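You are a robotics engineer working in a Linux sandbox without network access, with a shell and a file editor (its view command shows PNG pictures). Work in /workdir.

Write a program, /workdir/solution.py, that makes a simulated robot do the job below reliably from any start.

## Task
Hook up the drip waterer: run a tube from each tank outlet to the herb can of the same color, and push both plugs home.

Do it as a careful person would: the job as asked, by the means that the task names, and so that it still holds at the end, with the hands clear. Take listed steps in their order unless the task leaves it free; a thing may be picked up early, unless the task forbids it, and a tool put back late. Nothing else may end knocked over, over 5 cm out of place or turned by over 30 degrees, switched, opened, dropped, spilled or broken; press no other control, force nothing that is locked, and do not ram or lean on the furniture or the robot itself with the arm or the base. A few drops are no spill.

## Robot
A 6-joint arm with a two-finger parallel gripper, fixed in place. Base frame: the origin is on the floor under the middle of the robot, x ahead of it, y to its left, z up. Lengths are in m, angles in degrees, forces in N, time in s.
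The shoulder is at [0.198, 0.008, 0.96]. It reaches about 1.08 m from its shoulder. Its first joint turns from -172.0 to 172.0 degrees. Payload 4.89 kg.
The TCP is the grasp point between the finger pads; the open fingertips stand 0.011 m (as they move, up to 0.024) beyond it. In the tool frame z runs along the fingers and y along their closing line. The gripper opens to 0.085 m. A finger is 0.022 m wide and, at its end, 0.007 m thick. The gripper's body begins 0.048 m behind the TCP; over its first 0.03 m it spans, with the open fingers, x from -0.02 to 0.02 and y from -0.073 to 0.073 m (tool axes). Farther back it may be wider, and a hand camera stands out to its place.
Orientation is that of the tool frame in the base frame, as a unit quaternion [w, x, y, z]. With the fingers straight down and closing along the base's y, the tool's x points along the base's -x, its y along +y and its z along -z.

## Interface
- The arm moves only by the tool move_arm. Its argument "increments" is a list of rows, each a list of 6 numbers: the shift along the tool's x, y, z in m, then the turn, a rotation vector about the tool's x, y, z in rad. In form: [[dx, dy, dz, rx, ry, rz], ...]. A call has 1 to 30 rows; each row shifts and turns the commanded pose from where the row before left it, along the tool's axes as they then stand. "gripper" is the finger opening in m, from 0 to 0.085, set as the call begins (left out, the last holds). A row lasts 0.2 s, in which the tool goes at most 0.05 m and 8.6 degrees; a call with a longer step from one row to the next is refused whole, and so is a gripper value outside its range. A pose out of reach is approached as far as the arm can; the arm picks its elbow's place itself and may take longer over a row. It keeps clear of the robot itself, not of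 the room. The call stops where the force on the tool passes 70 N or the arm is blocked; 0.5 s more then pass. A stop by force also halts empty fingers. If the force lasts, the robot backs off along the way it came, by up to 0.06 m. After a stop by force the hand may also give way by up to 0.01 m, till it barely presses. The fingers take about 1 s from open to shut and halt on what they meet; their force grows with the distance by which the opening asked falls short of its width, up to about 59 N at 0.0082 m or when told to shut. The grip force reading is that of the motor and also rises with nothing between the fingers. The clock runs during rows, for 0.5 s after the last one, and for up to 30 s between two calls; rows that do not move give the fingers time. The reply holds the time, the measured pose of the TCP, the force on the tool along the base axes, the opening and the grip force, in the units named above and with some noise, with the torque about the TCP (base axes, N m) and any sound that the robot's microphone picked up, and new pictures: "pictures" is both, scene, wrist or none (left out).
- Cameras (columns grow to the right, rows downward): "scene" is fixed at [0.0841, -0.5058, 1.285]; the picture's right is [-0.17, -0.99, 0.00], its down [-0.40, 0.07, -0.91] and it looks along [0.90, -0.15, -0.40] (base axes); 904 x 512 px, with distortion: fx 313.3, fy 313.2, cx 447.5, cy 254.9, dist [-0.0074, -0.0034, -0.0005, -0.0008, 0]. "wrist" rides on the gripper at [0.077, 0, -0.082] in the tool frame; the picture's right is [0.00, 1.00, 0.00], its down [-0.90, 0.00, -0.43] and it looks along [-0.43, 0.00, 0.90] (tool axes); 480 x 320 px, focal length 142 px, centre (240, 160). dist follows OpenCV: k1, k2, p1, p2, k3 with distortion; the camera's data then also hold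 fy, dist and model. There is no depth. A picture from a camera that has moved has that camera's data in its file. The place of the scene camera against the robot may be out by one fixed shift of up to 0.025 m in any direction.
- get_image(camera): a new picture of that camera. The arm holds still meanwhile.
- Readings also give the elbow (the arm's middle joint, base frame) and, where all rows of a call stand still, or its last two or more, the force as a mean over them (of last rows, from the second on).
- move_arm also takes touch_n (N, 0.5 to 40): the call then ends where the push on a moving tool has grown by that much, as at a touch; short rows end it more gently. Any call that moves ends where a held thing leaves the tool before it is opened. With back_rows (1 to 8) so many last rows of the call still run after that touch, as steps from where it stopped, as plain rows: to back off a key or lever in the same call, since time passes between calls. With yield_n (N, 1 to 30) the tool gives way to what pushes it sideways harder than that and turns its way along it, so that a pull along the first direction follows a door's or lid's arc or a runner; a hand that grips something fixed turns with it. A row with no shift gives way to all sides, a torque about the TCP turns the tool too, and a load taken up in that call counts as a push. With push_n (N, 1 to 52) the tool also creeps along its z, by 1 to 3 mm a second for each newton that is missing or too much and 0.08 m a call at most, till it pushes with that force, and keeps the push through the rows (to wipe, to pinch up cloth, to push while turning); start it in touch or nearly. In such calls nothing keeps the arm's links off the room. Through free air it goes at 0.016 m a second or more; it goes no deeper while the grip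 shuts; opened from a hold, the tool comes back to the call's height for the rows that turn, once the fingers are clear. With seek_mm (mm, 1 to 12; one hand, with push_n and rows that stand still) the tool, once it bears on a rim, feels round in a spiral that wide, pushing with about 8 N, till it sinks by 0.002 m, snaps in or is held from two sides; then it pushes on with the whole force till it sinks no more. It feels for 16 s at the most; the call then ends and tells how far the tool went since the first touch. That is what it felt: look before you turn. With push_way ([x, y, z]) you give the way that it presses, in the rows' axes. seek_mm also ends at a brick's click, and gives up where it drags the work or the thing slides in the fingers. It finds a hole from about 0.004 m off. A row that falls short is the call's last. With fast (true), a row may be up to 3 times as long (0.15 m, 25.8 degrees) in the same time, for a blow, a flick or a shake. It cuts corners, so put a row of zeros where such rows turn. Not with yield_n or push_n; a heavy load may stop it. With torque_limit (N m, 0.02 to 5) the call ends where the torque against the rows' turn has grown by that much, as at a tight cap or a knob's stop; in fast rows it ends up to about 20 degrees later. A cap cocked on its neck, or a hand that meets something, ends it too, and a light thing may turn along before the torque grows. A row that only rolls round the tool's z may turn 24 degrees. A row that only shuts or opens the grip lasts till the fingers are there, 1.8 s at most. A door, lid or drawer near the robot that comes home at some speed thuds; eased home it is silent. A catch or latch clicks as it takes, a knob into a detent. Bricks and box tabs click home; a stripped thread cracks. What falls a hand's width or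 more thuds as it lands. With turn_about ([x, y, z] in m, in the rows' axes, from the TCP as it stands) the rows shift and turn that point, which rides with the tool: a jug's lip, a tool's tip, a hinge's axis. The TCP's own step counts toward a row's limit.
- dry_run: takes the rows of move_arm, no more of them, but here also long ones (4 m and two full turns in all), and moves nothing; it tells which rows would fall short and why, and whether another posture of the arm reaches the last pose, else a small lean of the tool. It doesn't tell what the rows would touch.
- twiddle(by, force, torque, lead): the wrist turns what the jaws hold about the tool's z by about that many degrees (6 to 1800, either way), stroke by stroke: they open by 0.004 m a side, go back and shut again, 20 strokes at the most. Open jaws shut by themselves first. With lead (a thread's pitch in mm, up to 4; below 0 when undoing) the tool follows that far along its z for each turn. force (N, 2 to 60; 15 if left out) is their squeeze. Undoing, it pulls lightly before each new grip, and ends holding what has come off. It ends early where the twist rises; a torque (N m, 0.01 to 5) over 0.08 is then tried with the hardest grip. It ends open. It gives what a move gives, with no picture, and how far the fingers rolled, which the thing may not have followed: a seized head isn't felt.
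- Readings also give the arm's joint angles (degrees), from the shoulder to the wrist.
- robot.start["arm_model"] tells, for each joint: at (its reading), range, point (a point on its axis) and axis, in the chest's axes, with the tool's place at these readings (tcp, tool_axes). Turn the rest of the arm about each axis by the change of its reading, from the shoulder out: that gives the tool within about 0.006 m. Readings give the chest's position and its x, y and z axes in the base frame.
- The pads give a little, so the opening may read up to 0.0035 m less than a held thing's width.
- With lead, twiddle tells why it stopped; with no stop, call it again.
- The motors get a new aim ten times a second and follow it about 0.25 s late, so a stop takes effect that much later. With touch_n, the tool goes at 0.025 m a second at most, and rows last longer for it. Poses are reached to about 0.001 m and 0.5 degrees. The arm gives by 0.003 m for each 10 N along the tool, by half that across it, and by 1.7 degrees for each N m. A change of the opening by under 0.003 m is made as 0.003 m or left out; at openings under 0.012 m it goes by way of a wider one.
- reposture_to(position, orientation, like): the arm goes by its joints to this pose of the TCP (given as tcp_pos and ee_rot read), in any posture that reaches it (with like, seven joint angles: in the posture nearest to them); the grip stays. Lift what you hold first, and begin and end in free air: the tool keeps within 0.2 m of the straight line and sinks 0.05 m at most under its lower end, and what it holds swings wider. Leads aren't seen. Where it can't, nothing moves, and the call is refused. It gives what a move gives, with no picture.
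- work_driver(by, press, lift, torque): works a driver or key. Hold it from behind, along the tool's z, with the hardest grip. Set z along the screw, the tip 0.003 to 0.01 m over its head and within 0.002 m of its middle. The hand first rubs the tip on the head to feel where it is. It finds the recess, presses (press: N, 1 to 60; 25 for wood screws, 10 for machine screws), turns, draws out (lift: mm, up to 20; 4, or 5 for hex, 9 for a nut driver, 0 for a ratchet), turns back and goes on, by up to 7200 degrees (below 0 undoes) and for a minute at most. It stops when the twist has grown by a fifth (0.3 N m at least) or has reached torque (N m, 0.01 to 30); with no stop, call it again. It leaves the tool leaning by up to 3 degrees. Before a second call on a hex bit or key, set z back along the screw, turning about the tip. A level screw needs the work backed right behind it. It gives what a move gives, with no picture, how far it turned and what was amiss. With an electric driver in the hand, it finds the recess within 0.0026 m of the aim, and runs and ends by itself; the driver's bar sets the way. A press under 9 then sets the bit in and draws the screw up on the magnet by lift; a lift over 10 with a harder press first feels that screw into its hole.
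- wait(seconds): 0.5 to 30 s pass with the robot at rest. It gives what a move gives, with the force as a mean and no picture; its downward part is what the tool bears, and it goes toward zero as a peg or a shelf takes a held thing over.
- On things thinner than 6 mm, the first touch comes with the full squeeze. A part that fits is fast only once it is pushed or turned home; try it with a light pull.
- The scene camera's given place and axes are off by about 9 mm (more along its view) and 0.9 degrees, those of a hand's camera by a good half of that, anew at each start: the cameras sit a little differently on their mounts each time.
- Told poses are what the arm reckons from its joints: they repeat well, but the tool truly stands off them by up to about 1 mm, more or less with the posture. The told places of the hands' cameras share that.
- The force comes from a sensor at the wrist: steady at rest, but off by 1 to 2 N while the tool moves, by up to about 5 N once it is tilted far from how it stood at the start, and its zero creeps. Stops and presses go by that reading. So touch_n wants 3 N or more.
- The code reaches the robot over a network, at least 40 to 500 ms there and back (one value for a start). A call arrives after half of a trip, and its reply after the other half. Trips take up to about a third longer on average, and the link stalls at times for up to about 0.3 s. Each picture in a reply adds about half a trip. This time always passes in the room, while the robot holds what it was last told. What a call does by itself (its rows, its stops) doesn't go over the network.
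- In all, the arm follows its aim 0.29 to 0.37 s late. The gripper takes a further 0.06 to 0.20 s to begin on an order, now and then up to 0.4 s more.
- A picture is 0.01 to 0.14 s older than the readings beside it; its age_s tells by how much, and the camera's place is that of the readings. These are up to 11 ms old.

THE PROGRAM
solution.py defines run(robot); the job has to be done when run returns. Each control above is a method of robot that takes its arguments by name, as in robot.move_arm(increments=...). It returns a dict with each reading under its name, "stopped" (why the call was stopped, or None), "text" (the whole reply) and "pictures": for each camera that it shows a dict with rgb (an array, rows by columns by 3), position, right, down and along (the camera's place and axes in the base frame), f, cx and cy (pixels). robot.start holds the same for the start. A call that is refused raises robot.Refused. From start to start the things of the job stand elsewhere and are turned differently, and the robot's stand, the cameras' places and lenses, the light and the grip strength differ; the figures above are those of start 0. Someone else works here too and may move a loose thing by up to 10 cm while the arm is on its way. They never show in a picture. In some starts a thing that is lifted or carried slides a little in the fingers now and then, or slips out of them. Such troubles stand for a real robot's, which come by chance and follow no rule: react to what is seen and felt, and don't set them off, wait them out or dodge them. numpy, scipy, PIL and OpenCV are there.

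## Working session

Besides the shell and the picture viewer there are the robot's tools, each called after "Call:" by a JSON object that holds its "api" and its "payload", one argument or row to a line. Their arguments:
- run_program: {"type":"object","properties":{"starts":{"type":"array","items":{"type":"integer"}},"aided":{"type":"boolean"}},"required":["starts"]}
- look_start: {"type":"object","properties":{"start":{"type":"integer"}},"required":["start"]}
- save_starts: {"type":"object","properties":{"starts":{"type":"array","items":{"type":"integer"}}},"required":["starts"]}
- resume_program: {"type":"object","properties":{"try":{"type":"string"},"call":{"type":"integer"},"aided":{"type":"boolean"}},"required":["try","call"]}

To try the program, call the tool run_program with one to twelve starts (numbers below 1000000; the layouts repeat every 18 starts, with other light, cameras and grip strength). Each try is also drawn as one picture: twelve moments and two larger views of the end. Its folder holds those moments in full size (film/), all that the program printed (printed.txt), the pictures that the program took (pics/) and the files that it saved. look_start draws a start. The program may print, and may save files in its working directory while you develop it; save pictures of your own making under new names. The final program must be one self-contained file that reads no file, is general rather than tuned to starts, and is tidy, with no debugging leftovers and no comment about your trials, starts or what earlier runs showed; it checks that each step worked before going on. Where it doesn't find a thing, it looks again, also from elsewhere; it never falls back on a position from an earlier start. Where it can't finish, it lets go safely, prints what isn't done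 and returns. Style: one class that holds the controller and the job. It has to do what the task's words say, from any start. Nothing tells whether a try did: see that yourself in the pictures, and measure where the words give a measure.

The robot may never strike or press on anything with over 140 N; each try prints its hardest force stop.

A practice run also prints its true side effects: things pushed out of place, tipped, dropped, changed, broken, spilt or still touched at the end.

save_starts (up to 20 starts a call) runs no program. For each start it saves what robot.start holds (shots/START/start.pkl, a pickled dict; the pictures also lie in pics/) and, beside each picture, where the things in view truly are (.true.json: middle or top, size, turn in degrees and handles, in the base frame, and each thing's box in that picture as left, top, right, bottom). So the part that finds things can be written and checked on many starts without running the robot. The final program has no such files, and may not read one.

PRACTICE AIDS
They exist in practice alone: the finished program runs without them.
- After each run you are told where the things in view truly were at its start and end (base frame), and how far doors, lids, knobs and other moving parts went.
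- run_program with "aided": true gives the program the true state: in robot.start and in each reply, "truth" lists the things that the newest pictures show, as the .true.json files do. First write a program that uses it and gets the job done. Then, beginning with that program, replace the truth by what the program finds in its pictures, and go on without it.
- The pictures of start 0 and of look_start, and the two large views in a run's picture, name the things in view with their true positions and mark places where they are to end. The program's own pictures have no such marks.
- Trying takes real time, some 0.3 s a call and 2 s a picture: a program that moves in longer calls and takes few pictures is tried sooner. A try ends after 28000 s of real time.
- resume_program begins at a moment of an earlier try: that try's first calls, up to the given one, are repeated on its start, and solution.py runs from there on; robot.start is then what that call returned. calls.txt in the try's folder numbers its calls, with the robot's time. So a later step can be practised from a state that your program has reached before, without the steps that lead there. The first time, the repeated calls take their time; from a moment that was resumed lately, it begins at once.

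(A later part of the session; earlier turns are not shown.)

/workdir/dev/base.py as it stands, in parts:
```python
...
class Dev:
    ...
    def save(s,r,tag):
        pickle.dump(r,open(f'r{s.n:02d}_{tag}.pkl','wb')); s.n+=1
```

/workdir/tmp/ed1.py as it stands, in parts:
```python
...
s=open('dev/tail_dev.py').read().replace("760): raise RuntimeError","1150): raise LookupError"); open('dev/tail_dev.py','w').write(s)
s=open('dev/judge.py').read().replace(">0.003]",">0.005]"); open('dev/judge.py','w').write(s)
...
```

View /workdir/tmp/v.png

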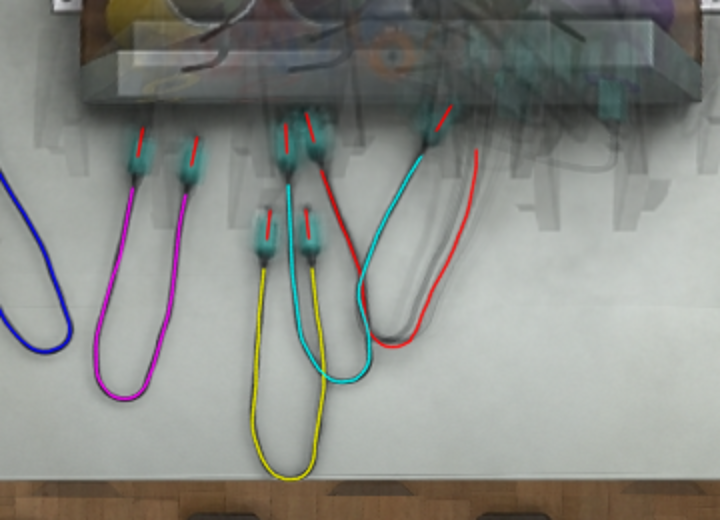

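```bash
cd /workdir && md5sum solution.py keep/final_v11.py && wc -l solution.py && ls dev/parts && ls runs | tail -20
```

```text
61388e303a812c5a494fbec1c88d6afc  solution.py
61388e303a812c5a494fbec1c88d6afc  keep/final_v11.py
1794 solution.py
00_head.py
10_motion.py
20_camera.py
30_survey.py
40_table.py
50_plan.py
60_act.py
70_job.py
056_start1050
056_start1051
056_start1052
056_start1053
056_start1054
056_start1055
057_start1051
058_start1056
058_start1057
058_start1058
058_start1059
058_start1060
058_start1061
058_start1062
058_start1063
058_start1064
058_start1065
058_start1066
058_start1069
059_start1061
```

```bash
cd /workdir && cat dev/parts/50_plan.py
```

```text
    # Room for the hand

    @staticmethod
    def hand_points(opening):
        """Points on the outside of the hand, in the tool's axes."""
        half = opening / 2
        outline = np.array([(FINGER_REACH, -0.011, 0.011, half + FINGER_THICKNESS),
                            (-0.010, -0.011, 0.011, half + 0.014), (-0.028, -0.018, 0.018, half + 0.032),
                            (-0.060, -0.02, 0.02, 0.066), (-0.068, -0.04, 0.095, 0.05), (-0.100, -0.07, 0.095, 0.045),
                            (-0.140, -0.07, 0.06, 0.045), (-0.240, -0.05, 0.05, 0.05)])
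        depths = np.r_[np.arange(FINGER_REACH, -0.07, -0.006), np.arange(-0.07, -0.24, -0.015)]
        front, back, side = (np.interp(-depths, -outline[:, 0], outline[:, k])[:, None, None] for k in (1, 2, 3))
        x = front + (back - front) * np.linspace(0, 1, 4)[:, None]
        y = side * np.linspace(-1, 1, 5)
        return np.stack(np.broadcast_arrays(x, y, depths[:, None, None]), -1).reshape(-1, 3)

    def clearance(self, pose, opening, apart_from=None):
        """How far the hand stays from the waterer and from the plugs that are home."""
        pos, axes = self.tool_at(pose)
        points = self.local(pos + self.hand_points(opening) @ axes.T)[:, None]
        boxes = BODY + [(self.seat(socket) - [0.03, 0.008, 0.008], self.seat(socket) + [0.01, 0.008, 0.008])
                        for socket in self.filled - {apart_from}]
        low, high = np.moveaxis(np.array(boxes, float), 1, 0)
        return np.linalg.norm(np.maximum(np.maximum(low - points, points - high), 0), axis=-1).min()

    def footprint(self, at, turn, inner, outer, lengthwise):
        """Points on the table in two strips that run along this heading, on either side of a place."""
        across = np.linspace(inner, outer, 5)
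        return (at + np.linspace(*lengthwise, 9)[:, None, None] * self.unit(turn)
                + np.r_[-across, across][:, None] * self.unit(turn + np.pi / 2)).reshape(-1, 2)

    def from_plugs(self, points, plugs):
        """How far the nearest of these points is from the skin of these plugs."""
        least = 1.0
        for plug in plugs:
            along, across = (np.abs((points - plug.at) @ self.unit(plug.turn + angle)) for angle in (0, np.pi / 2))
            for half, radius in ((PLUG_NOSE + 0.001, PLUG_RADIUS), (PLUG_HALF, 0.0035)):
                outside = np.stack([along - half, across - radius])
                distances = np.linalg.norm(np.maximum(outside, 0), axis=0) + np.minimum(outside.max(0), 0)
                least = min(least, distances.min())
        return least

    @staticmethod
    def from_tubes(points, tubes):
        """How far the nearest of these points is from the skin of these tubes, seen from above."""
        return min([cdist(points, tube.line[:, :2]).min() - TUBE_RADIUS for tube in tubes] + [1.0])

    def from_edge(self, at):
        return min(at[AHEAD] - self.table.front, at[RIGHT] - self.table.left, self.table.right - at[RIGHT])

    def setbacks_at(self, at):
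        """How often a grip at this place has failed."""
        return sum(np.linalg.norm(at - place) < 0.012 for place in self.setbacks)

    def hooked_up(self):
        return [can for can, outlet in self.outlet_of.items() if {can, outlet} <= self.filled]

    def arc_spans(self, cans):
        """For each of these cans, between which places (right) its tube runs when it is hooked up."""
        return [np.sort([self.seat(can)[RIGHT], self.seat(self.outlet_of[can])[RIGHT]]) + [-0.06, 0.06] for can in cans]

    def under_arcs(self, right, other):
        """Whether tubes stand out from the waterer anywhere between these two places."""
        return any(low < max(right, other) and high > min(right, other)
                   for low, high in self.arc_spans(self.filled & set(self.outlet_of)))

    def snags_at(self, pose):
        pos, axes = self.tool_at(pose)
        return self.local(pos + SNAGS @ axes.T)

    def depth_in_arcs(self, pose):
        """How deep the fingers or their knuckles reach into the room that the hooked-up tubes take."""
        snags = self.snags_at(pose)
        return max([min(ahead - ARC_FRONT, ARC_TOP - up, right - low, high - right)
                    for low, high in self.arc_spans(self.hooked_up()) for ahead, right, up in snags] + [0.0])

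    def among_arcs(self, at):
        """How deep a place lies where tubes that are hooked up may run low enough to get behind a finger."""
        return max([min(at[AHEAD] + 0.085, 0.11 - abs(at[RIGHT] - self.seat(can)[RIGHT]))
                    for can in self.hooked_up()] + [-1.0])

    # Choosing what to take and where to put it

    def pinch_risk(self, scene, plug):
        """The risk that the fingers meet something else as they come down beside a plug, and their best opening."""
        plugs = [other for other in scene.loose if other is not plug]
        tubes = [tube for tube in scene.tubes if tube is not plug.tube]
        options = []
        for opening in (0.030, 0.026, 0.022):
            ground = self.footprint(plug.at, plug.turn, 0.0105, opening / 2 + FINGER_THICKNESS, (-0.017, 0.008))
            options.append(((0.030 - opening) * 60 + max(0.003 - self.from_plugs(ground, plugs), 0) * 700
                            + 1.5 * (self.from_tubes(ground, tubes) < 0.001), opening))
        risk, opening = min(options)
        return (risk + 2.5 * self.setbacks_at(plug.at) + np.clip(400 * self.among_arcs(plug.at), 0, 8)
                + 3 * (self.from_tubes(plug.at[None], plug.tube.lies_under) < 0.012)), opening

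    def socket_pose(self, socket, tilt, spare=0.015):
        """The hand's pose with a plug home in this socket, rolled as little as the arm's reach allows."""
        for roll in rad([0, -8, 8, -16, 16, -24, 24]):
            pose = np.r_[self.seat(socket), 0, tilt, roll]
            if self.reachable(pose, spare):
                return pose
        return None

    def plan_grip(self, scene, plug, socket):
        """The least risky way to take a plug off the table so that the hand can bring it to the socket."""
        risk, opening = self.pinch_risk(scene, plug)
        risk += 150 * (plug.up - PLUG_RADIUS) + 12 * (self.from_edge(plug.at) < 0)
        best = Rec(risk=np.inf)
        for tilt in rad([18, 12, 24, 30, 35]):
            end = self.socket_pose(socket, tilt)
            for roll in rad([0, -6, 6]):
                pose = np.r_[plug.at, plug.up, plug.turn, tilt, roll]
                if end is not None and self.reachable(pose) and (room := self.clearance(pose, opening)) > 0.004:
                    awkward = abs(tilt - rad(18)) * 3 + abs(roll) * 6 + abs(end[ROLL]) * 2
                    cost = risk + awkward + max(0.012 - room, 0) * 100
                    if cost < best.risk:
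                        best = Rec(plug=plug, socket=socket, pose=pose, opening=opening, risk=cost)
                    break
        return best

    def plan_starts(self, scene):
        """The ways to begin the next tube, best first.

        The row of cans fills outward from where it was begun and the tubes keep their order from left to right, so
        that each one's other plug trails where the hand can get at it.
        """
        done = [socket for socket in self.filled if socket < SOCKETS]
        sockets = [s for s in range(SOCKETS) if s not in done and (not done or s + 1 in done or s - 1 in done)]
        options = []
        for socket in sockets:
            target = self.seat(socket)[RIGHT]
            side = np.sign(socket - np.mean(done)) if done else 0
            for plug in scene.loose:
                other = plug.partner or plug
                lag = other.at[RIGHT] - target
                crowding = min(max(0.085 - (lag * side if done else abs(lag)), 0), max(0.22 - abs(lag), 0))
                rest = [p for p in scene.loose if p.tube is not plug.tube]
                on_left = sum(p.at[RIGHT] < (plug.at[RIGHT] + other.at[RIGHT]) / 2 for p in rest) / 2
                out_of_order = abs(on_left - sum(s not in done for s in range(socket)))
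                passed = sum((p.at[RIGHT] - target) * (p.at[RIGHT] - plug.at[RIGHT]) < 0 for p in rest)
                covered = sum(abs(p.at[RIGHT] - target) < 0.05 and p.at[AHEAD] > -0.06 for p in rest)
                outer_plug = (other.at[RIGHT] - plug.at[RIGHT]) * np.sign(lag) < 0
                off_centre = 0 if done else (socket - SOCKETS // 2) ** 2
                cost = (crowding * 40 + out_of_order * 1.2 + passed * 0.6 + covered * 0.8 + outer_plug * 1.5
                        + off_centre * 0.25 + abs(plug.at[RIGHT] - target) * 4 + plug.doubt
                        + 2 * min(len(plug.tube.lies_under), 2))
                options.append((cost, socket, plug))
        starts = []
        for cost, socket, plug in sorted(options, key=lambda option: option[0])[:12]:
            grip = self.plan_grip(scene, plug, socket)
            starts.append(Rec(plug=plug, grip=grip, wish=cost, cost=cost + grip.risk))
        return sorted(starts, key=lambda start: start.cost)

    def plan_hold(self, scene, plug, wish, farthest=TUBE_LENGTH / 2 - 0.022, flips=(False, True)):
        """Where to take a plug's tube: as near the wished distance behind the plug as there is room for the fingers.

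        The hand faces the plug, or away from it when flipped.
        """
        course = plug.course
        others = [tube for tube in scene.tubes if tube is not plug.tube]
        smooth = ndimage.gaussian_filter1d(course, 1.0, axis=0, mode="nearest")
        best = Rec(risk=np.inf)
        for n in range(3, min(len(course) - 3, int(farthest / STRIDE))):
            at, way = smooth[n, :2], smooth[n - 3] - smooth[n + 3]
            toward = np.arctan2(way[1], way[0])
            up = PLUG_RADIUS - 0.0005 + max(np.median(course[n - 2:n + 3, 2]) - 0.005, 0)
            near = others + [Rec(line=course[np.abs(np.arange(len(course)) - n) > 7])]
            base = (abs(n * STRIDE - wish) * 40 + 40 * (up - PLUG_RADIUS) + 2.5 * self.setbacks_at(at)
                    + np.clip(400 * self.among_arcs(at), 0, 8)
                    + 3 * (1 - self.read(scene.dark, course[n - 1:n + 2, :2]).mean()) * (up < 0.012))
            if base > best.risk or self.from_edge(at) < 0.008:
                continue
            for opening in (0.018, 0.012):
                ground = self.footprint(at, toward, 0.0, opening / 2 + FINGER_THICKNESS, (-FINGER_HALF, FINGER_HALF))
                risk = (base + (0.018 - opening) * 100 + max(0.002 - self.from_plugs(ground, scene.loose), 0) * 1000
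                        + min(max(0.002 - self.from_tubes(ground, near), 0) * 900, 4))
                for flipped in flips:
                    turn = self.wrap(toward + np.pi * flipped)
                    pose = np.r_[at + (FINGER_HALF + 0.0045 - PLUG_NOSE) * self.unit(turn), up, turn, 0, 0]
                    cost = risk + 0.1 * abs(turn)
                    if cost < best.risk and self.reachable(pose) and self.clearance(pose, opening) > 0.006:
                        best = Rec(plug=plug, pose=pose, flipped=flipped, at=at, opening=opening, risk=cost,
                                   behind=PLUG_HALF + n * STRIDE)
        return best

    @staticmethod
    def bend_of(plug):
        return plug.course[min(round(TUBE_LENGTH / 2 / STRIDE), len(plug.course) - 1), :2]

    def swing_way(self, hold, angle, slide):
        """The hand's poses as it swings a leg about the tube's bend: a bit farther than the plug, which lags."""
        bend = self.bend_of(hold.plug)
        arm = hold.pose[:2] - bend
        way = []
        for share in np.linspace(0, 1, 5):
            swung = share * angle * (1.1 + 2 * hold.behind)
            place = bend + min(2 * share, 1) * slide + self.turned(arm, swung)
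            turn = np.clip(hold.pose[TURN] + swung, *self.turn_range(hold.pose))
            way.append(self.within_reach(np.r_[place, hold.pose[HEIGHT] + 0.010 + 0.15 * hold.behind, turn, 0, 0]))
        return way

    def bed_cost(self, at, turn, plugs, tubes):
        """How hard a plug would be to take if it lay here, among these plugs and tubes."""
        pose = np.r_[at, PLUG_RADIUS, turn, rad(18), 0]
        ground = self.footprint(at, turn, 0, 0.025, (-0.03, 0.025))
        crowded = max(0.015 - self.from_plugs(ground, plugs), 0) + max(0.006 - self.from_tubes(ground, tubes), 0)
        cramped = 2 * max(0.025 - self.clearance(pose, 0.03), 0) + np.clip(self.among_arcs(at) + 0.025, 0, 0.05)
        return (crowded * 200 + cramped * 150 + max(-0.18 - at[AHEAD], 0) * 60
                + 20 * (self.from_edge(at) < 0.04) + 20 * (not self.reachable(pose, 0.02)))

    def plan_swing(self, scene, hold, side):
        """How to swing the held leg about the tube's bend, and slide it lengthwise, so that its plug can be taken.

        Of two equal ways, the one toward this side is chosen. The more has been tried in vain, the farther it goes.
        """
        plug, mate = hold.plug, hold.plug.partner
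        bend = self.bend_of(plug)
        way = (plug.at - bend) / np.linalg.norm(plug.at - bend)
        anchored = mate is not None and mate is scene.seated
        plugs = [other for other in scene.loose if other.tube is not plug.tube]
        tubes = [tube for tube in scene.tubes if tube is not plug.tube]
        options = []
        for angle in rad([0, -12, 12, -20, 20, -28, 28, -38, 38, -50, 50, -65, 65, -80, 80, -100, 100]):
            for slide in (0,) if anchored else (0, 0.03, -0.03, -0.06, -0.09):
                at = bend + slide * way + self.turned(plug.at - bend, angle)
                mates = [Rec(at=mate.at + slide * way, turn=mate.turn)] if mate and not anchored else []
                effort = abs(angle) * 1.2 + abs(slide) * 12 - 0.4 * side * np.sign(at[RIGHT] - plug.at[RIGHT])
                too_little = max(min(0.03 + 0.02 * self.in_vain, 0.12) - np.linalg.norm(at - plug.at), 0)
                over_edge = slide < 0 and self.from_edge(bend + slide * way) < -0.02
                cost = self.bed_cost(at, self.wrap(plug.turn + angle), plugs + mates, tubes)
                cost += effort + too_little * 150 + over_edge * 8
                if mate:
                    across = self.turned(mate.at - bend, np.pi / 2) / np.linalg.norm(mate.at - bend)
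                    before, after = (hold.at - bend) @ across, (at - bend - slide * way) @ across
                    cost += 12 * (before * np.sign(after) < -0.005) + max(0.06 - abs(after), 0) * 60
                poses = self.swing_way(hold, angle, slide * way)
                depths = [self.depth_in_arcs(pose) for pose in poses]
                options.append(Rec(cost=cost + (max(depths) - depths[0]) * 100, way=poses))
        return min(options, key=lambda option: option.cost)

    def plan_overhang(self, scene):
        """Where to take the tube being hooked up if it runs out toward the table's edge: as far out as it is seen."""
        history = self.follow(scene.chart, scene.seated)
        course = self.course_to(history, len(history) - 1, 0)
        self.say("overhang?", course[-1], self.from_edge(course[-1]), history[-1][0][0, 5])
        reach, way = len(course) * STRIDE, course[-1] - course[-7]
        tip = course[-1] + (TUBE_LENGTH + 2 * PLUG_HALF - reach) * way / np.linalg.norm(way)
        if self.from_edge(tip) > 0.01:
            return Rec(risk=np.inf)
        course[:, HEIGHT] = np.maximum(course[:, HEIGHT] - 0.008, TUBE_RADIUS)
        return self.plan_hold(scene, Rec(course=course, tube=scene.seated.tube), reach, reach, flips=[False])

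    def plan_haul(self, scene, hold):
        """The hand's poses as it lifts an overhanging end and swings it into the aisle, to the side with more room."""
        tubes = [tube for tube in scene.tubes if tube is not scene.seated.tube]
        options = []
        for side in (-1, 1):
            way = [np.r_[ahead, scene.seated.at[RIGHT] + side * aside, up, -side * rad(turn), 0, 0]
                   for ahead, aside, up, turn in ((-0.19, 0.02, 0.11, 15), (-0.17, 0.08, 0.09, 75),
                                                  (-0.17, 0.11, 0.04, 110))]
            for pose in way:
                pose[TURN] = np.clip(pose[TURN], *self.turn_range(pose))
            at = way[-1][:2] - (TUBE_LENGTH + 2 * PLUG_HALF - hold.behind) * self.unit(way[-1][TURN])
            cost = self.bed_cost(at, side * np.pi / 2, scene.loose, tubes) + 10 * abs(at[RIGHT])
            options.append(Rec(cost=cost, way=[self.within_reach(pose) for pose in way]))
        return min(options, key=lambda option: option.cost).way

    def plan_lift(self, scene):
        """How to take, beside its bend, a loose tube that lies on the one being hooked up, or one on top of that."""
        own = scene.seated.tube
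        options = [Rec(risk=np.inf)]
        higher = [top for cover in own.lies_under for top in cover.lies_under]
        for indirect, tubes in enumerate((own.lies_under, higher)):
            for tube in tubes:
                for plug in tube.ends if tube is not own and len(tube.ends) == 2 else []:
                    hold = self.plan_hold(scene, plug, TUBE_LENGTH / 2 - 0.038, flips=[False])
                    hold.risk += 1.5 * indirect + 3 * any(top is not own for top in tube.lies_under)
                    options.append(hold)
        return min(options, key=lambda hold: hold.risk)

    def plan_landing(self, scene, hold):
        """Where to lay a tube held beside its bend, off the one being hooked up: the pose as its plugs touch down."""
        tube, own = hold.plug.tube, scene.seated.tube
        tubes = [other for other in scene.tubes if other is not tube and other is not own]
        plugs = [other for other in scene.loose if other.tube is not tube]
        side = np.sign(tube.line[:, RIGHT].mean() - scene.seated.at[RIGHT])
        best = Rec(cost=np.inf)
        for turn in rad([0, -30, 30, -60, 60, -90, 90]):
            for at in np.mgrid[-0.075:-0.2:-0.035, -0.34:0.39:0.02].reshape(2, -1).T:
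                bend = at - (TUBE_LENGTH / 2 + 0.01) * self.unit(turn)
                if self.from_edge(bend) < 0.015:
                    continue
                body = self.footprint(at, turn, 0, 0.03, (-0.19, 0.02))
                head = self.footprint(at, turn, 0, 0.04, (-0.02, 0.03))
                on_own = max(0.04 - self.from_tubes(body, [own]), 0)
                on_plugs = sum(max(0.08 - np.linalg.norm(other.at - at), 0) for other in plugs)
                on_tubes = sum((self.from_tubes(head, [other]) < 0.004) + 0.7 * (self.from_tubes(body, [other]) < 0.01)
                               for other in tubes)
                in_arcs = (np.clip(self.among_arcs(at) + 0.05, 0, 0.05)
                           + 0.6 * self.depth_in_arcs(np.r_[at - 0.1 * self.unit(turn), 0.02, turn, 0, 0]))
                near_edge = max(self.table.left + 0.07 - bend[RIGHT], bend[RIGHT] + 0.02 - self.table.right, 0)
                cost = (on_own * 200 + on_plugs * 50 + on_tubes + in_arcs * 100 + near_edge * 15 + abs(turn) * 0.5
                        + abs(at[RIGHT] - scene.seated.at[RIGHT] - side * 0.2) * 4)
                for tilt in rad([-45, -25]):
                    touch = np.r_[at + (0.115 - hold.behind) * self.unit(turn), 0.26, turn, tilt, 0]
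                    if cost + tilt * 3 < best.cost and all(map(self.reachable, (touch, np.r_[at, 0, turn, 0, 0]))):
                        best = Rec(cost=cost + tilt * 3, touch=touch)
        return best

    def plan_pull(self, scene, plugs):
        """How to take one of these plugs, or its tube close behind it, whichever way it lies.

        A tube that lies under another would carry that one along, so it has to wait as long as there is other work.
        """
        options = [Rec(risk=np.inf)]
        for plug in plugs:
            hold = self.plan_hold(scene, plug, 0.012, 0.10)
            covered = 8 * bool(plug.tube.lies_under)
            hold.risk += 2 + covered
            options.append(hold)
            risk, opening = self.pinch_risk(scene, plug)
            risk += covered
            for flipped in (False, True):
                for tilt in rad([0, 15]):
                    turn = self.wrap(plug.turn + np.pi * flipped)
                    pose = np.r_[plug.at, max(plug.up - 0.003, PLUG_RADIUS), turn, tilt, 0]
                    if self.reachable(pose) and (room := self.clearance(pose, opening)) > 0.004:
                        options.append(Rec(plug=plug, pose=pose, flipped=flipped, opening=opening, behind=0.0,
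                                           risk=risk + tilt + 0.3 * abs(pose[TURN]) + max(0.012 - room, 0) * 100
                                           + max(plug.at[AHEAD] + 0.12, 0) * 10))
        return min(options, key=lambda option: option.risk)

    def plan_lane(self, tubes, flipped, behind):
        """The hand's poses as it draws a hanging tube down along the aisle, plug first and clear of these tubes.

        The tube springs together and rolls its plugs to one side, so the lane keeps as far from the edge as it can.
        """
        points = np.concatenate([tube.line[:, :2] for tube in tubes] + [np.empty((0, 2))])
        spans = self.arc_spans(self.hooked_up())
        size = 1 - behind / TUBE_LENGTH
        options = []
        for heading in rad([-100, -90, -80, 80, 90, 100]):
            along, turn = self.unit(heading), self.wrap(heading + np.pi * flipped)
            for end in np.mgrid[-0.16:-0.07:0.02, -0.34:0.39:0.02].reshape(2, -1).T:
                lane = end - np.linspace(0.37, 0, 10)[:, None] * along
                poses = [np.r_[end - (behind + 0.3 * size * left) * along, 0.04 + size * up, turn, 0, 0]
                         for left, up in ((1, 0.38), (1, 0.31), (0.7, 0.27), (0.4, 0.2), (0.15, 0.1), (0, 0))]
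                near_edge = sum(max(self.table.front + 0.19 - at[AHEAD], 0) + 2 * max(0.06 - self.from_edge(at), 0)
                                for at in (lane[0], end))
                in_arcs = max([min(ahead + 0.01 - ARC_FRONT, right + 0.02 - low, high + 0.02 - right)
                               for ahead, right in lane for low, high in spans] + [0])
                crowding = np.clip((0.12 - cdist(points, lane).min(1)) / 0.08, 0, 1).sum() / 50
                too_far = not (self.reachable(poses[0], 0.03) and self.reachable(poses[-1], 0.03))
                cost = near_edge * 40 + in_arcs * 150 + self.depth_in_arcs(poses[-1]) * 20 + crowding + too_far * 20
                options.append(Rec(cost=cost + 30 * max(lane[0, AHEAD] + 0.08, 0), poses=poses))
        best = min(options, key=lambda option: option.cost)
        self.say("lane", best.poses[0][:2], best.poses[-1][:2], best.cost)
        return [self.within_reach(pose) for pose in best.poses]
```

```bash
cd /workdir && cat dev/parts/70_job.py
```

```text
    # The job

    def free_side(self, right):
        """The side of this place on which the row of cans is still to be filled."""
        done = [self.seat(socket)[RIGHT] for socket in self.filled if socket < SOCKETS]
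        return 1 if right > np.mean(done or [0]) else -1

    def start_tube(self, scene):
        """Takes one step toward getting the next tube's first plug into a can's socket."""
        astray = [plug for plug in scene.loose if plug.partner is None or plug.course[:, HEIGHT].max() > 0.03]
        starts = self.plan_starts(scene)
        if starts and not astray and self.in_vain % 5 == 4:
            astray = min(starts, key=lambda start: start.wish).plug.tube.ends
        pull = self.plan_pull(scene, astray)
        if pull.risk < 8 + self.in_vain and self.in_vain % 5 != 3:
            self.say("PULL", pull.plug.at, pull.behind, pull.risk)
            if self.take_tube(pull) if pull.behind else self.take_plug(pull):
                others = [tube for tube in scene.tubes if all(tube is not plug.tube for plug in astray)]
                self.pull_free(others, pull.flipped, pull.behind)
            return
        if not starts:
            return
        best, wished = starts[0], min(starts, key=lambda start: start.wish + 0.1 * min(start.grip.risk, 10))
        if best.grip.risk > 4 + self.in_vain or best.cost > wished.wish + 3 + self.in_vain:
            self.say("wished", wished.plug.at, wished.wish, wished.grip.risk, "best", best.plug.at, best.cost)
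            self.draw_aside(scene, wished.plug, 0)
            return
        self.say("START", best.grip.socket, best.cost, "under", len(best.plug.tube.lies_under))
        self.strangers = best.plug.odds
        self.plug_in(best.grip)

    def finish_tube(self, scene, can):
        """Takes one step toward getting the other plug of this can's tube into its tank outlet."""
        own, plug = scene.seated.tube, scene.seated.partner
        self.say("FINISH", can, plug and plug.at, plug and plug.doubt, "under", len(own.lies_under))
        self.strangers = [(other, 0.6 * odds) for other, odds in scene.seated.odds]
        singles = [other for other in scene.loose if other.partner is None]
        if plug is None and len(singles) == 1 and len(scene.loose) == 2 * SOCKETS - len(self.filled):
            plug = singles[0]
            plug.doubt = 0.0
        if plug is None and self.in_vain < 3 and (hold := self.plan_overhang(scene)).risk < 9:
            self.haul_in(scene, hold)
            return
        if (plug is None and self.in_vain > 0) or self.in_vain > 8:
            if self.unplug(can):
                self.pull_free([tube for tube in scene.tubes if len(tube.ends) == 2 and tube is not own])
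            return
        if plug is None:
            return
        lift = self.plan_lift(scene)
        if lift.risk < 9 and self.in_vain < 5 and self.lift_off(scene, lift):
            return
        if lift.risk < 9 and self.in_vain < 3:
            return
        grip = self.plan_grip(scene, plug, self.outlet_of[can])
        if grip.risk > 4 + 0.5 * self.in_vain or plug.doubt > 0.2 + 0.1 * self.in_vain:
            self.say(" risk", grip.risk)
            self.draw_aside(scene, plug, self.free_side(self.seat(can)[RIGHT]))
        elif self.plug_in(grip):
            self.last_can, self.strangers = can, []

    def still_on_table(self, plug):
        """Whether the tube from a plug in a can's socket still has its bend on the table and ends in a loose plug."""
        middle = plug.course[round(0.14 / STRIDE):round(0.24 / STRIDE)]
        return plug.partner is not None and middle[:, HEIGHT].max() < 0.02 and middle[:, AHEAD].min() < -0.14

    def look_at_seats(self):
        """By how much each plug that should be home stands out of its socket; infinite where none is seen."""
        self.to_aisle(0.23)
        fits = {socket: [] for socket in self.filled}
        for right in (-0.17, -0.085, 0, 0.085, 0.17)[::1 if self.pose[RIGHT] < 0 else -1]:
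            pose = self.within_reach(np.array([0.02, right, 0.23, 0, rad(12), 0]))
            abreast = self.changed(pose, ahead=min(self.pose[AHEAD], pose[AHEAD]))
            view = self.view_after(self.travel(abreast, pose, rest=2, gripper=0.085, pictures="wrist"))
            for socket in fits:
                if abs(self.seat(socket)[RIGHT] - right) < 0.12:
                    fits[socket].append(self.measure_plug(view, self.seat(socket), [0.0]))
        self.to_aisle()
        out = {}
        for socket, seen in fits.items():
            best = max(fit.score for fit in seen)
            readings = [-fit.offset / fit.way[AHEAD] for fit in seen if fit.score > best - 0.06]
            out[socket] = np.mean(readings) if best > 0.5 else np.inf
        self.say("SEATS", np.array([out[s] for s in sorted(out)]) * 1e3, np.array([max(f.score for f in fits[s]) for s in sorted(out)]))
        return out

    def check_seats(self):
        """Makes sure that the plugs are home, also any that was heard to come loose; tells whether all was well."""
        out = self.look_at_seats()
        unexplained, self.pops, fine = self.pops, 0, not self.pops
        for socket in sorted(out, key=out.get, reverse=True)[:3]:
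            if out[socket] == np.inf:
                self.filled.discard(socket)
                self.last_can, unexplained, fine = None, unexplained - 1, False
            elif (unexplained > 0 or out[socket] > 0.0045) and self.press_again(socket, out[socket]):
                unexplained, fine = unexplained - 1, False
        return fine and not self.pops

    def take_step(self):
        """Looks at the table and does the next thing: ends the tube that is begun, mends a wrong one, or begins one."""
        for can, outlet in self.outlet_of.items():
            if can in self.filled and outlet not in self.filled:
                return self.finish_tube(self.look_over_table(can), can)
        stray = [outlet for can, outlet in self.outlet_of.items() if outlet in self.filled and can not in self.filled]
        scene = self.look_over_table(self.last_can)
        if scene.seated and self.still_on_table(scene.seated):
            stray.append(self.outlet_of[self.last_can])
        if not stray:
            self.start_tube(self.read_table(scene.views, None) if scene.seated and scene.seated.partner else scene)
        elif self.unplug(stray[0]):
            self.pull_free([tube for tube in scene.tubes if len(tube.ends) == 2])

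    def hook_up_all(self):
        """Tells whether all tubes are hooked up and their plugs were seen to be home."""
        for _ in range(80):
            self.checkpoint()
            before = set(self.filled)
            if len(self.filled) < 2 * SOCKETS and not self.pops:
                self.take_step()
            elif self.check_seats() and len(self.filled) == 2 * SOCKETS:
                return True
            self.in_vain = self.in_vain + 1 if self.filled == before else 0
            if self.in_vain > 14:
                break
        return False

    def withdraw(self):
        """Lays down what is still in the hand and takes the hand clear of the waterer."""
        try:
            self.lay_down(self.changed(self.pose, ahead=AISLE, roll=0))
            self.to_aisle(0.23)
        except (self.robot.Refused, RuntimeError) as trouble:
            print("The hand is not clear:", trouble)

    def work(self):
        done = False
        try:
            done = (self.frame is not None or self.survey()) and self.hook_up_all()
        except Exception as trouble:
            self.say(traceback.format_exc().replace("\n", " | "))
            print("Stopped:", trouble)
        if self.pose is not None:
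            self.withdraw()
        missing = [can + 1 for can in range(SOCKETS) if can not in self.hooked_up()]
        if done:
            print("All tubes are hooked up.")
        elif self.frame is None:
            print("Not done: the waterer was not found, so no tube is hooked up.")
        elif missing:
            print(f"Not done: cans {missing}, counted from the left, are not hooked up.")
        else:
            print("Not done: a plug may not be home.")
```

```bash
cd /workdir && cat dev/parts/60_act.py
```

```text
    # Handling plugs and tubes

    def back_out(self, line):
        """Backs the hand out level from among the arcs, to behind this line; tells whether none held it back."""
        snags = self.snags_at(self.pose)
        way = snags[:, AHEAD].max() - line
        if way < 0.001 or snags[:, HEIGHT].min() > ARC_TOP or not self.hooked_up():
            return True
        reply = self.travel(self.changed(self.pose, ahead=self.pose[AHEAD] - way), step=0.01, touch_n=7)
        return self.fell_short or not reply["stopped"]

    def unhook(self, attempt):
        """Feels where a tube holds the hand back. A finger steps over it; a knuckle turns its way and dips under it."""
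        force, moment = self.force, self.moment
        self.travel(self.changed(self.pose, ahead=self.pose[AHEAD] + 0.015), step=0.01, rest=5, touch_n=12)
        misfit = np.linalg.norm(np.cross(SNAGS @ self.axes.T, force - self.force) - (moment - self.moment), axis=1)
        snag = np.argsort(misfit)[int(attempt % 4 == 3)]
        side = np.sign(SNAGS[snag, 1])
        self.say("UNHOOK", attempt, side, misfit)
        if not side:
            self.travel(self.changed(self.pose, up=self.pose[HEIGHT] + 0.025), step=0.01, touch_n=12)
            return
        turn = np.clip(self.pose[TURN] + self.wrap(side * rad(75) - self.pose[TURN]), *self.turn_range(self.pose))
        ahead = min(self.snags_at(self.pose)[snag, AHEAD] - 0.04, -0.075)
        turned = self.changed(self.pose, ahead=ahead, turn=turn, tilt=0, roll=0)
        low = self.changed(turned, up=0.025, roll=-side * rad(20) * (attempt > 0 and ahead < -0.11))
        self.travel(self.within_reach(turned), self.within_reach(low), step=0.01, gripper=0.008, touch_n=8)

    def to_aisle(self, up=None):
        """Brings the hand out to the aisle, free of any tube that is in its way, and then to this height."""
        attempt = 0
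        while not self.back_out(AISLE - 0.015):
            if attempt == 10:
                raise RuntimeError("a tube is caught on the hand")
            self.unhook(attempt)
            attempt += 1
        back = self.changed(self.pose, ahead=min(self.pose[AHEAD], AISLE))
        self.travel(back, self.changed(back, up=up or back[HEIGHT]))

    def hover_over(self, pose, opening):
        """Comes in from the aisle to a little over this pose; gives the view from there, or None if it is stopped."""
        over = self.changed(pose, up=pose[HEIGHT] + HOVER)
        gate = self.within_reach(self.changed(over, ahead=min(over[AHEAD], AISLE)))
        if self.travel(self.changed(gate, up=max(self.pose[HEIGHT], gate[HEIGHT])), gripper=opening)["stopped"]:
            return None
        reply = self.travel(gate, over, rest=3, pictures="wrist")
        if reply["stopped"]:
            return None
        view = self.develop(self.view_after(reply))
        self.weigh([view])
        return view

    def lower_to(self, pose, short=0.0025):
        """Lowers the hand till it gets there or touches something; tells whether it came near enough."""
        self.travel(self.changed(pose, up=pose[HEIGHT] + 0.018))
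        self.travel(pose, step=0.005, touch_n=7, rest=1)
        return self.pose[HEIGHT] < pose[HEIGHT] + short

    def let_go(self, opening):
        self.set_fingers(opening)
        self.travel(self.changed(self.pose, up=self.pose[HEIGHT] + HOVER), step=0.015)

    def set_down(self, pose):
        """Leaves a plug on the table. The fingers open wide, or its tube may turn it and wedge it between them."""
        self.lower_to(pose)
        self.let_go(0.055 if self.clearance(self.pose, 0.055) > 0.004 else 0.032)

    def holds_plug(self):
        return 0.012 < self.gap < 0.017

    def raise_plug(self):
        """Lifts the plug in the fingers off the table and out from the arcs; if it is held back, sets it down again."""
        low = self.pose
        reply = self.travel(self.changed(low, up=RAIL_HEIGHT + 0.004), step=0.006, touch_n=9, rest=1)
        if self.holds_plug() and not reply["stopped"] and (not self.depth_in_arcs(self.pose) or self.back_out(-0.11)):
            return True
        self.travel(self.changed(low, up=self.pose[HEIGHT]))
        self.lower_to(low)
        return False

    def take_plug(self, grip):
        """Picks the plug up, if it still lies where it was seen."""
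        plug, pose = grip.plug, grip.pose
        self.say("pick", plug.at, plug.up, np.degrees(pose[3:]), grip.opening, grip.risk)
        view = self.hover_over(pose, grip.opening)
        seen = self.find_plugs([view]) if view else []
        if any(np.linalg.norm(other.at - plug.at) < 0.009 + plug.up - PLUG_RADIUS for other in seen):
            if self.lower_to(pose, 0.006):
                self.set_fingers(0.0)
                self.say(" gap", self.gap, self.force)
                if self.holds_plug() and self.raise_plug():
                    return True
            self.let_go(grip.opening)
        self.say("FAILED to take the plug")
        self.setbacks.append(plug.at)
        return False

    def take_tube(self, hold):
        """Closes the fingers on a tube, if it still lies where it was seen."""
        self.say("hold", hold.pose, hold.behind, hold.risk, hold.opening)
        view = self.hover_over(hold.pose, hold.opening)
        stretch = hold.at + self.footprint(0, hold.pose[TURN], 0, 0.006, (-0.006, 0.006))
        if view and self.sample(view, self.spot(*stretch.T, hold.pose[HEIGHT] - 0.004)[None], view.dark).max() > 0.4:
            if self.lower_to(hold.pose, 0.004):
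                self.set_fingers(0.0)
                self.say(" gap", self.gap)
                if EMPTY_GAP < self.gap < 0.0075:
                    return True
            self.let_go(hold.opening)
        self.say("FAILED to take the tube")
        self.setbacks.append(hold.at)
        return False

    def carry_to(self, socket):
        """Brings the plug in the hand before the socket, over the loose tubes and round the ones that are hooked up."""
        home = self.socket_pose(socket, self.pose[TILT])
        before = self.changed(home, ahead=home[AHEAD] - STANDOFF)
        crowded = self.under_arcs(self.pose[RIGHT], home[RIGHT])
        back = self.changed(self.pose, ahead=min(self.pose[AHEAD], AISLE + 0.015 if crowded else -0.06))
        if socket < SOCKETS:
            high = 0.085 if abs(home[RIGHT] - back[RIGHT]) > 0.04 else back[HEIGHT]
            way = [back, self.changed(back, up=high), self.changed(home, ahead=back[AHEAD], up=high),
                   self.changed(home, ahead=back[AHEAD], up=back[HEIGHT])]
        else:
            can = next(self.seat(can) for can, outlet in self.outlet_of.items() if outlet == socket)
            right = can[RIGHT] + np.clip(back[RIGHT] - can[RIGHT], -0.07, 0.07)
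            way = [back, self.changed(home, ahead=-0.11, right=right, up=0.12, roll=0),
                   self.changed(home, ahead=-0.06, right=right, up=0.19, roll=0),
                   self.changed(home, ahead=0.03, up=0.195), self.changed(before, up=0.18)]
        reply = self.travel(*map(self.within_reach, way), before, step=0.025, rest=1)
        return not reply["stopped"] and self.holds_plug()

    def line_up(self, socket):
        """Looks how the plug sits in the fingers; gives the pose in which it would be home, or None."""
        home = self.socket_pose(socket, self.pose[TILT])
        if home is None:
            return None
        before = self.changed(home, ahead=home[AHEAD] - STANDOFF)
        view = self.view_after(self.travel(before, rest=2, pictures="wrist"))
        seen = self.measure_plug(view, before[:3], rad(np.arange(-40, 41, 2)))
        self.say(" before", socket, self.gap, seen.score, np.degrees(seen.pitch), seen.offset * 1e3)
        if not self.holds_plug() or seen.score < 0.55:
            return None
        if abs(seen.pitch) < rad(7) and abs(seen.offset) < 0.003:
            return home
        along = np.clip(seen.offset, -0.002, 0.002) * seen.way[AHEAD]
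        shift = np.array([along, 0, (seen.offset - along * seen.way[AHEAD]) / seen.way[HEIGHT]])
        pos, axes = self.tool_at(home)
        in_hand = (self.spot(*(home[:3] + shift)) - pos) @ axes
        home = self.socket_pose(socket, home[TILT] - seen.pitch * (abs(seen.pitch) > rad(5)))
        if home is None or not rad(-5) < home[TILT] < rad(50):
            return None
        pos, axes = self.tool_at(home)
        home[:3] += self.seat(socket) - self.local(pos + axes @ in_hand)
        self.say(" corrected", home[:3] - self.seat(socket), np.degrees(home[TILT]))
        return home if self.clearance(self.changed(home, ahead=home[AHEAD] - 0.002), 0.015, socket) > 0 else None

    def push_in(self, socket, idle, hardest):
        """Pushes ahead, a little harder each time, till the plug snaps in or the fingers near the face; then eases off.

        Tells whether it snapped.
        """
        snaps = self.snaps
        for _ in range(12):
            load = self.load_since(idle)
            depth = self.true_pose()[AHEAD] - self.seat(socket)[AHEAD]
            self.say("  push", -load[AHEAD], depth * 1e3, load, "snap" if self.snaps > snaps else None, self.gap)
            if self.snaps > snaps or -load[AHEAD] > hardest or depth > 0.0035:
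                break
            if self.nudge([0.004, *np.clip(load[1:] * GIVE, -0.002, 0.002)], rows=2, rest=2)["stopped"]:
                break
        self.ease(idle)
        self.say("  pushed", "snap" if self.snaps > snaps else None)
        return self.snaps > snaps

    def resists_tug(self, idle):
        """Whether the plug in the hand sticks in the hole when it is drawn back a little."""
        self.nudge([-0.003, 0, 0], rows=2, rest=2)
        resists = self.load_since(idle)[AHEAD] > 3
        self.say("  tug", self.load_since(idle))
        self.nudge([0.003, 0, 0], rows=2, rest=2)
        return resists

    def press_home(self, socket, home, retry):
        """Feels for the hole with the plug in the hand and pushes it in; tells whether it snapped.

        A plug that sticks halfway is left in the hole for a moment, to be gripped anew and straight.
        """
        if self.travel(self.changed(home, ahead=home[AHEAD] - 0.015), step=0.005, rest=2, touch_n=7)["stopped"]:
            return False
        idle, snaps = self.force, self.snaps
        ahead = self.axes.T @ self.heading(self.frame[3])
        reply = self.run_rows([STILL] * 10, push_n=10, push_way=ahead.tolist(), seek_mm=6)
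        self.ease(idle, keep=8)
        self.say("  seek", str(reply["stopped"])[18:60], (self.pose - home)[:3] * 1e3, reply.get("the tool went since the first touch"))
        if self.snaps > snaps or self.push_in(socket, idle, 42):
            return True
        deep = self.holds_plug() and self.pose[AHEAD] > home[AHEAD] - 0.0055
        if not deep or not (retry or "sank" in (reply["stopped"] or "") or self.resists_tug(idle)):
            return False
        self.set_fingers(0.022)
        straight = self.socket_pose(socket, home[TILT])
        self.travel(self.changed(straight, ahead=straight[AHEAD] - 0.006), step=0.004, rest=1)
        self.set_fingers(0.0)
        self.say("  regrip", self.gap)
        return self.snaps > snaps or (self.holds_plug() and self.push_in(socket, idle, 52))

    def pull_out(self, way):
        """Draws the hand straight back from a socket; tells whether the plug came along, and opens if it did not."""
        pops = self.pops
        reply = self.nudge([-way, 0, 0], rows=round(way / 0.0025), rest=2)
        self.say("  pull", self.gap, reply.get("heard"), reply["stopped"])
        if reply["stopped"] or not self.holds_plug():
            self.let_go(0.028)
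            return False
        self.pops = pops
        return True

    def insert(self, socket):
        """Gets the plug in the hand home, in up to three tries; tells whether it is fast there."""
        for retry in range(3):
            home = self.line_up(socket)
            if home is None:
                return False
            if self.press_home(socket, home, retry):
                return True
            if not self.pull_out(STANDOFF):
                self.say("LEFT in the socket?")
                if not self.take_seated_plug(socket, 0.004):
                    return False
                if self.push_in(socket, self.force, 52) or not self.pull_out(STANDOFF):
                    return True
        return False

    def plug_in(self, grip):
        """Takes a plug off the table and pushes it home. If that fails it is laid back on the table."""
        if not self.take_plug(grip):
            return False
        if self.carry_to(grip.socket) and self.insert(grip.socket):
            self.filled.add(grip.socket)
            self.let_go(0.025)
            return True
        self.say("FAILED to plug in", grip.socket, self.gap)
        self.lay_down(grip.pose)
        return False

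    def lay_down(self, pose):
        """Takes what is left in the hand away from the waterer and lays it on the table."""
        if 0.1 < self.pose[HEIGHT] < 0.195:
            self.travel(self.changed(self.pose, up=0.195))
        if self.shut and self.gap > EMPTY_GAP:
            back = self.changed(self.pose, ahead=min(self.pose[AHEAD], -0.06 if self.pose[HEIGHT] < 0.1 else -0.11))
            pose = self.changed(pose, up=PLUG_RADIUS + 0.001, tilt=self.pose[TILT])
            over = self.changed(pose, up=RAIL_HEIGHT + 0.004)
            self.travel(back, self.within_reach(self.changed(over, ahead=min(over[AHEAD], back[AHEAD]))), over)
            self.set_down(pose)

    def take_seated_plug(self, socket, out=0.0):
        """Closes the fingers on the plug in a socket, which stands out by this much; tells whether they hold it."""
        poses = (self.socket_pose(socket, tilt) for tilt in rad([18, 24, 30, 35]))
        home = next((pose for pose in poses if pose is not None), None)
        if home is None:
            return False
        self.to_aisle(home[HEIGHT] + HOVER)
        pose = self.changed(home, ahead=home[AHEAD] - out)
        if self.hover_over(pose, 0.028) and self.lower_to(pose):
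            self.set_fingers(0.0)
            self.say(" seated gap", self.gap)
            if self.holds_plug():
                self.run_rows([STILL] * 2)
                return True
        self.let_go(0.028)
        return False

    def press_again(self, socket, out):
        """Pushes on a plug that may have come loose in its socket; tells whether it snapped in anew."""
        self.say("PRESS again", socket, out)
        if not self.take_seated_plug(socket, np.clip(out, 0.002, 0.008)):
            return False
        snapped = self.push_in(socket, self.force, 45)
        self.let_go(0.025)
        return snapped

    def unplug(self, socket):
        """Pulls the plug out of a socket; tells whether it is in the hand."""
        self.say("unplug", socket)
        if not self.take_seated_plug(socket) or not self.pull_out(0.035):
            return False
        self.filled.discard(socket)
        self.last_can = None
        self.travel(self.changed(self.pose, up=self.pose[HEIGHT] + HOVER), step=0.01, touch_n=7)
        if socket < SOCKETS:
            self.back_out(-0.11)
        return True

    def draw_aside(self, scene, plug, side):
        """Moves a plug that the fingers can't get at to a free place, by its tube.

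        Where the tube's two legs cross, the upper one is lifted over the other.
        """
        crossed = plug.over_partner != 0 and plug.partner is not scene.seated
        if crossed and (plug.over_partner < 0) != (self.in_vain % 3 == 2):
            plug = plug.partner
        hold = self.plan_hold(scene, plug, 0.075 if crossed else 0.015)
        if hold.risk > 14:
            return False
        swing = self.plan_swing(scene, hold, side)
        self.say("drag", plug.over_partner or "", plug.at, np.degrees(plug.turn), swing.way[-1][:4], swing.cost)
        if not self.take_tube(hold):
            return False
        way = np.array(swing.way)
        way[:, HEIGHT] += 0.65 * hold.behind * crossed
        if self.clearance(np.r_[plug.at, plug.up, plug.turn, 0, 0], 0.02) < 0.004:
            way[:2, HEIGHT] = self.pose[HEIGHT] + 0.004
        self.travel(*way, step=0.006, touch_n=7)
        self.lower_to(self.changed(self.pose, up=PLUG_RADIUS + 0.001))
        self.let_go(hold.opening)
        return True

    def haul_in(self, scene, hold):
        """Brings the end of the tube being hooked up, which hangs over the table's edge, back onto the table."""
        if self.take_tube(hold):
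            self.travel(*self.plan_haul(scene, hold), step=0.006, touch_n=7)
            self.lower_to(self.changed(self.pose, up=PLUG_RADIUS + 0.004))
            self.let_go(hold.opening)

    def lift_off(self, scene, hold):
        """Lifts a tube by its bend till both legs hang clear of the tube beneath, and lays it down away from that."""
        landing = self.plan_landing(scene, hold)
        self.say("LIFT", hold.plug.at, hold.behind, hold.risk, "to", getattr(landing, "touch", None), landing.cost)
        if landing.cost > 12 or not self.take_tube(hold):
            return False
        low, touch = self.pose, landing.touch
        forward = np.clip(-0.14 - low[AHEAD], 0, 0.09) * self.unit(low[TURN])
        up = [np.r_[low[:2] + share * forward, height, low[TURN], lean * touch[TILT], 0]
              for share, height, lean in ((0.2, 0.07, 0.6), (0.6, 0.14, 1), (1, 0.19, 1), (1, 0.28, 1))]
        across = self.unit(low[TURN] + np.pi / 2)
        free_leg = np.sign((hold.plug.partner.course[round(hold.behind / STRIDE) - 8, :2] - hold.at) @ across)
        along, aside = self.unit(touch[TURN]), free_leg * self.unit(touch[TURN] + np.pi / 2)
        down = [np.r_[touch[:2] - back * along + side * aside, height, touch[TURN], lean * touch[TILT], 0]
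                for back, side, height, lean in ((0, 0.02, 0.27, 1), (0, 0.02, 0.205, 1), (0.005, -0.025, 0.18, 1),
                                                 (0.03, -0.025, 0.13, 0.9), (0.07, -0.02, 0.08, 0.6),
                                                 (0.10, -0.02, 0.035, 0.27), (0.115, -0.02, 0.025, 0))]
        if not self.travel(*map(self.within_reach, up + down[:1]), step=0.012, rest=6)["stopped"]:
            if not self.travel(*map(self.within_reach, down[1:]), step=0.012)["stopped"]:
                self.lower_to(self.changed(self.pose, up=0.011))
        self.let_go(hold.opening)
        self.travel(self.changed(self.pose, tilt=0))
        return True

    def pull_free(self, tubes, flipped=False, behind=0.0):
        """Pulls the tube in the hand up and back till it hangs free, and lays it down clear of these tubes."""
        start = self.changed(self.pose, tilt=0, roll=0)
        for sway in (0, 0.05, -0.05):
            way = [self.changed(start, ahead=ahead, right=np.clip(start[RIGHT] + sway, -0.25, 0.25), up=up)
                   for ahead, up in ((-0.17, 0.11), (-0.18, 0.25), (-0.15, 0.47)) if up > self.pose[HEIGHT] - 0.03]
            stopped = self.travel(*map(self.within_reach, way), step=0.008, touch_n=4)["stopped"]
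            if self.gap < EMPTY_GAP:
                return
            if not stopped:
                top, *down = self.plan_lane(tubes, flipped, behind)
                abreast = self.within_reach(self.changed(top, ahead=self.pose[AHEAD], up=self.pose[HEIGHT]))
                if not self.travel(abreast, top, step=0.015, rest=10)["stopped"]:
                    self.travel(*down, step=0.012)
                break
            self.travel(self.changed(self.pose, up=max(self.pose[HEIGHT] - 0.04, start[HEIGHT])))
        else:
            self.travel(self.changed(self.pose, ahead=-0.13, up=0.06))
        self.set_down(self.changed(self.pose, up=PLUG_RADIUS + 0.001))
```

```bash
cd /workdir && ls runs/058_start1056 | head; cat runs/058_start1056/printed.txt | tail -20; head -5 runs/058_start1056/calls.txt; grep -n -i "force\|stop" runs/058_start1056/calls.txt | head -40
```

```text
calls.txt
film
film.png
pics
printed.txt
solution.py
All tubes are hooked up.
1 2.9 s move_arm
2 5.7 s move_arm
3 8.9 s move_arm
4 11.4 s move_arm
5 14.0 s move_arm
```

```bash
cd /workdir && cat > tmp/ends.py <<'EOF'
import sys,glob
from PIL import Image, ImageDraw
dirs=sorted(glob.glob('runs/%s_start*'%sys.argv[1]))
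W,H=480,320
cols=3
rows=(len(dirs)+cols-1)//cols
M=Image.new('RGB',(W*cols,H*rows))
for i,d in enumerate(dirs):
    p=sorted(glob.glob(d+'/pics/*wrist.png'),key=lambda s:int(s.split('/')[-1].split('_')[0]))
    im=Image.open(p[-3]).convert('RGB').rotate(180)
    ImageDraw.Draw(im).text((5,5),d.split('start')[1],fill=(255,0,0))
    M.paste(im,((i%cols)*W,(i//cols)*H))
M.save('tmp/ends_%s.png'%sys.argv[1])
EOF
python3 tmp/ends.py 058
```

```text
(no output)
```

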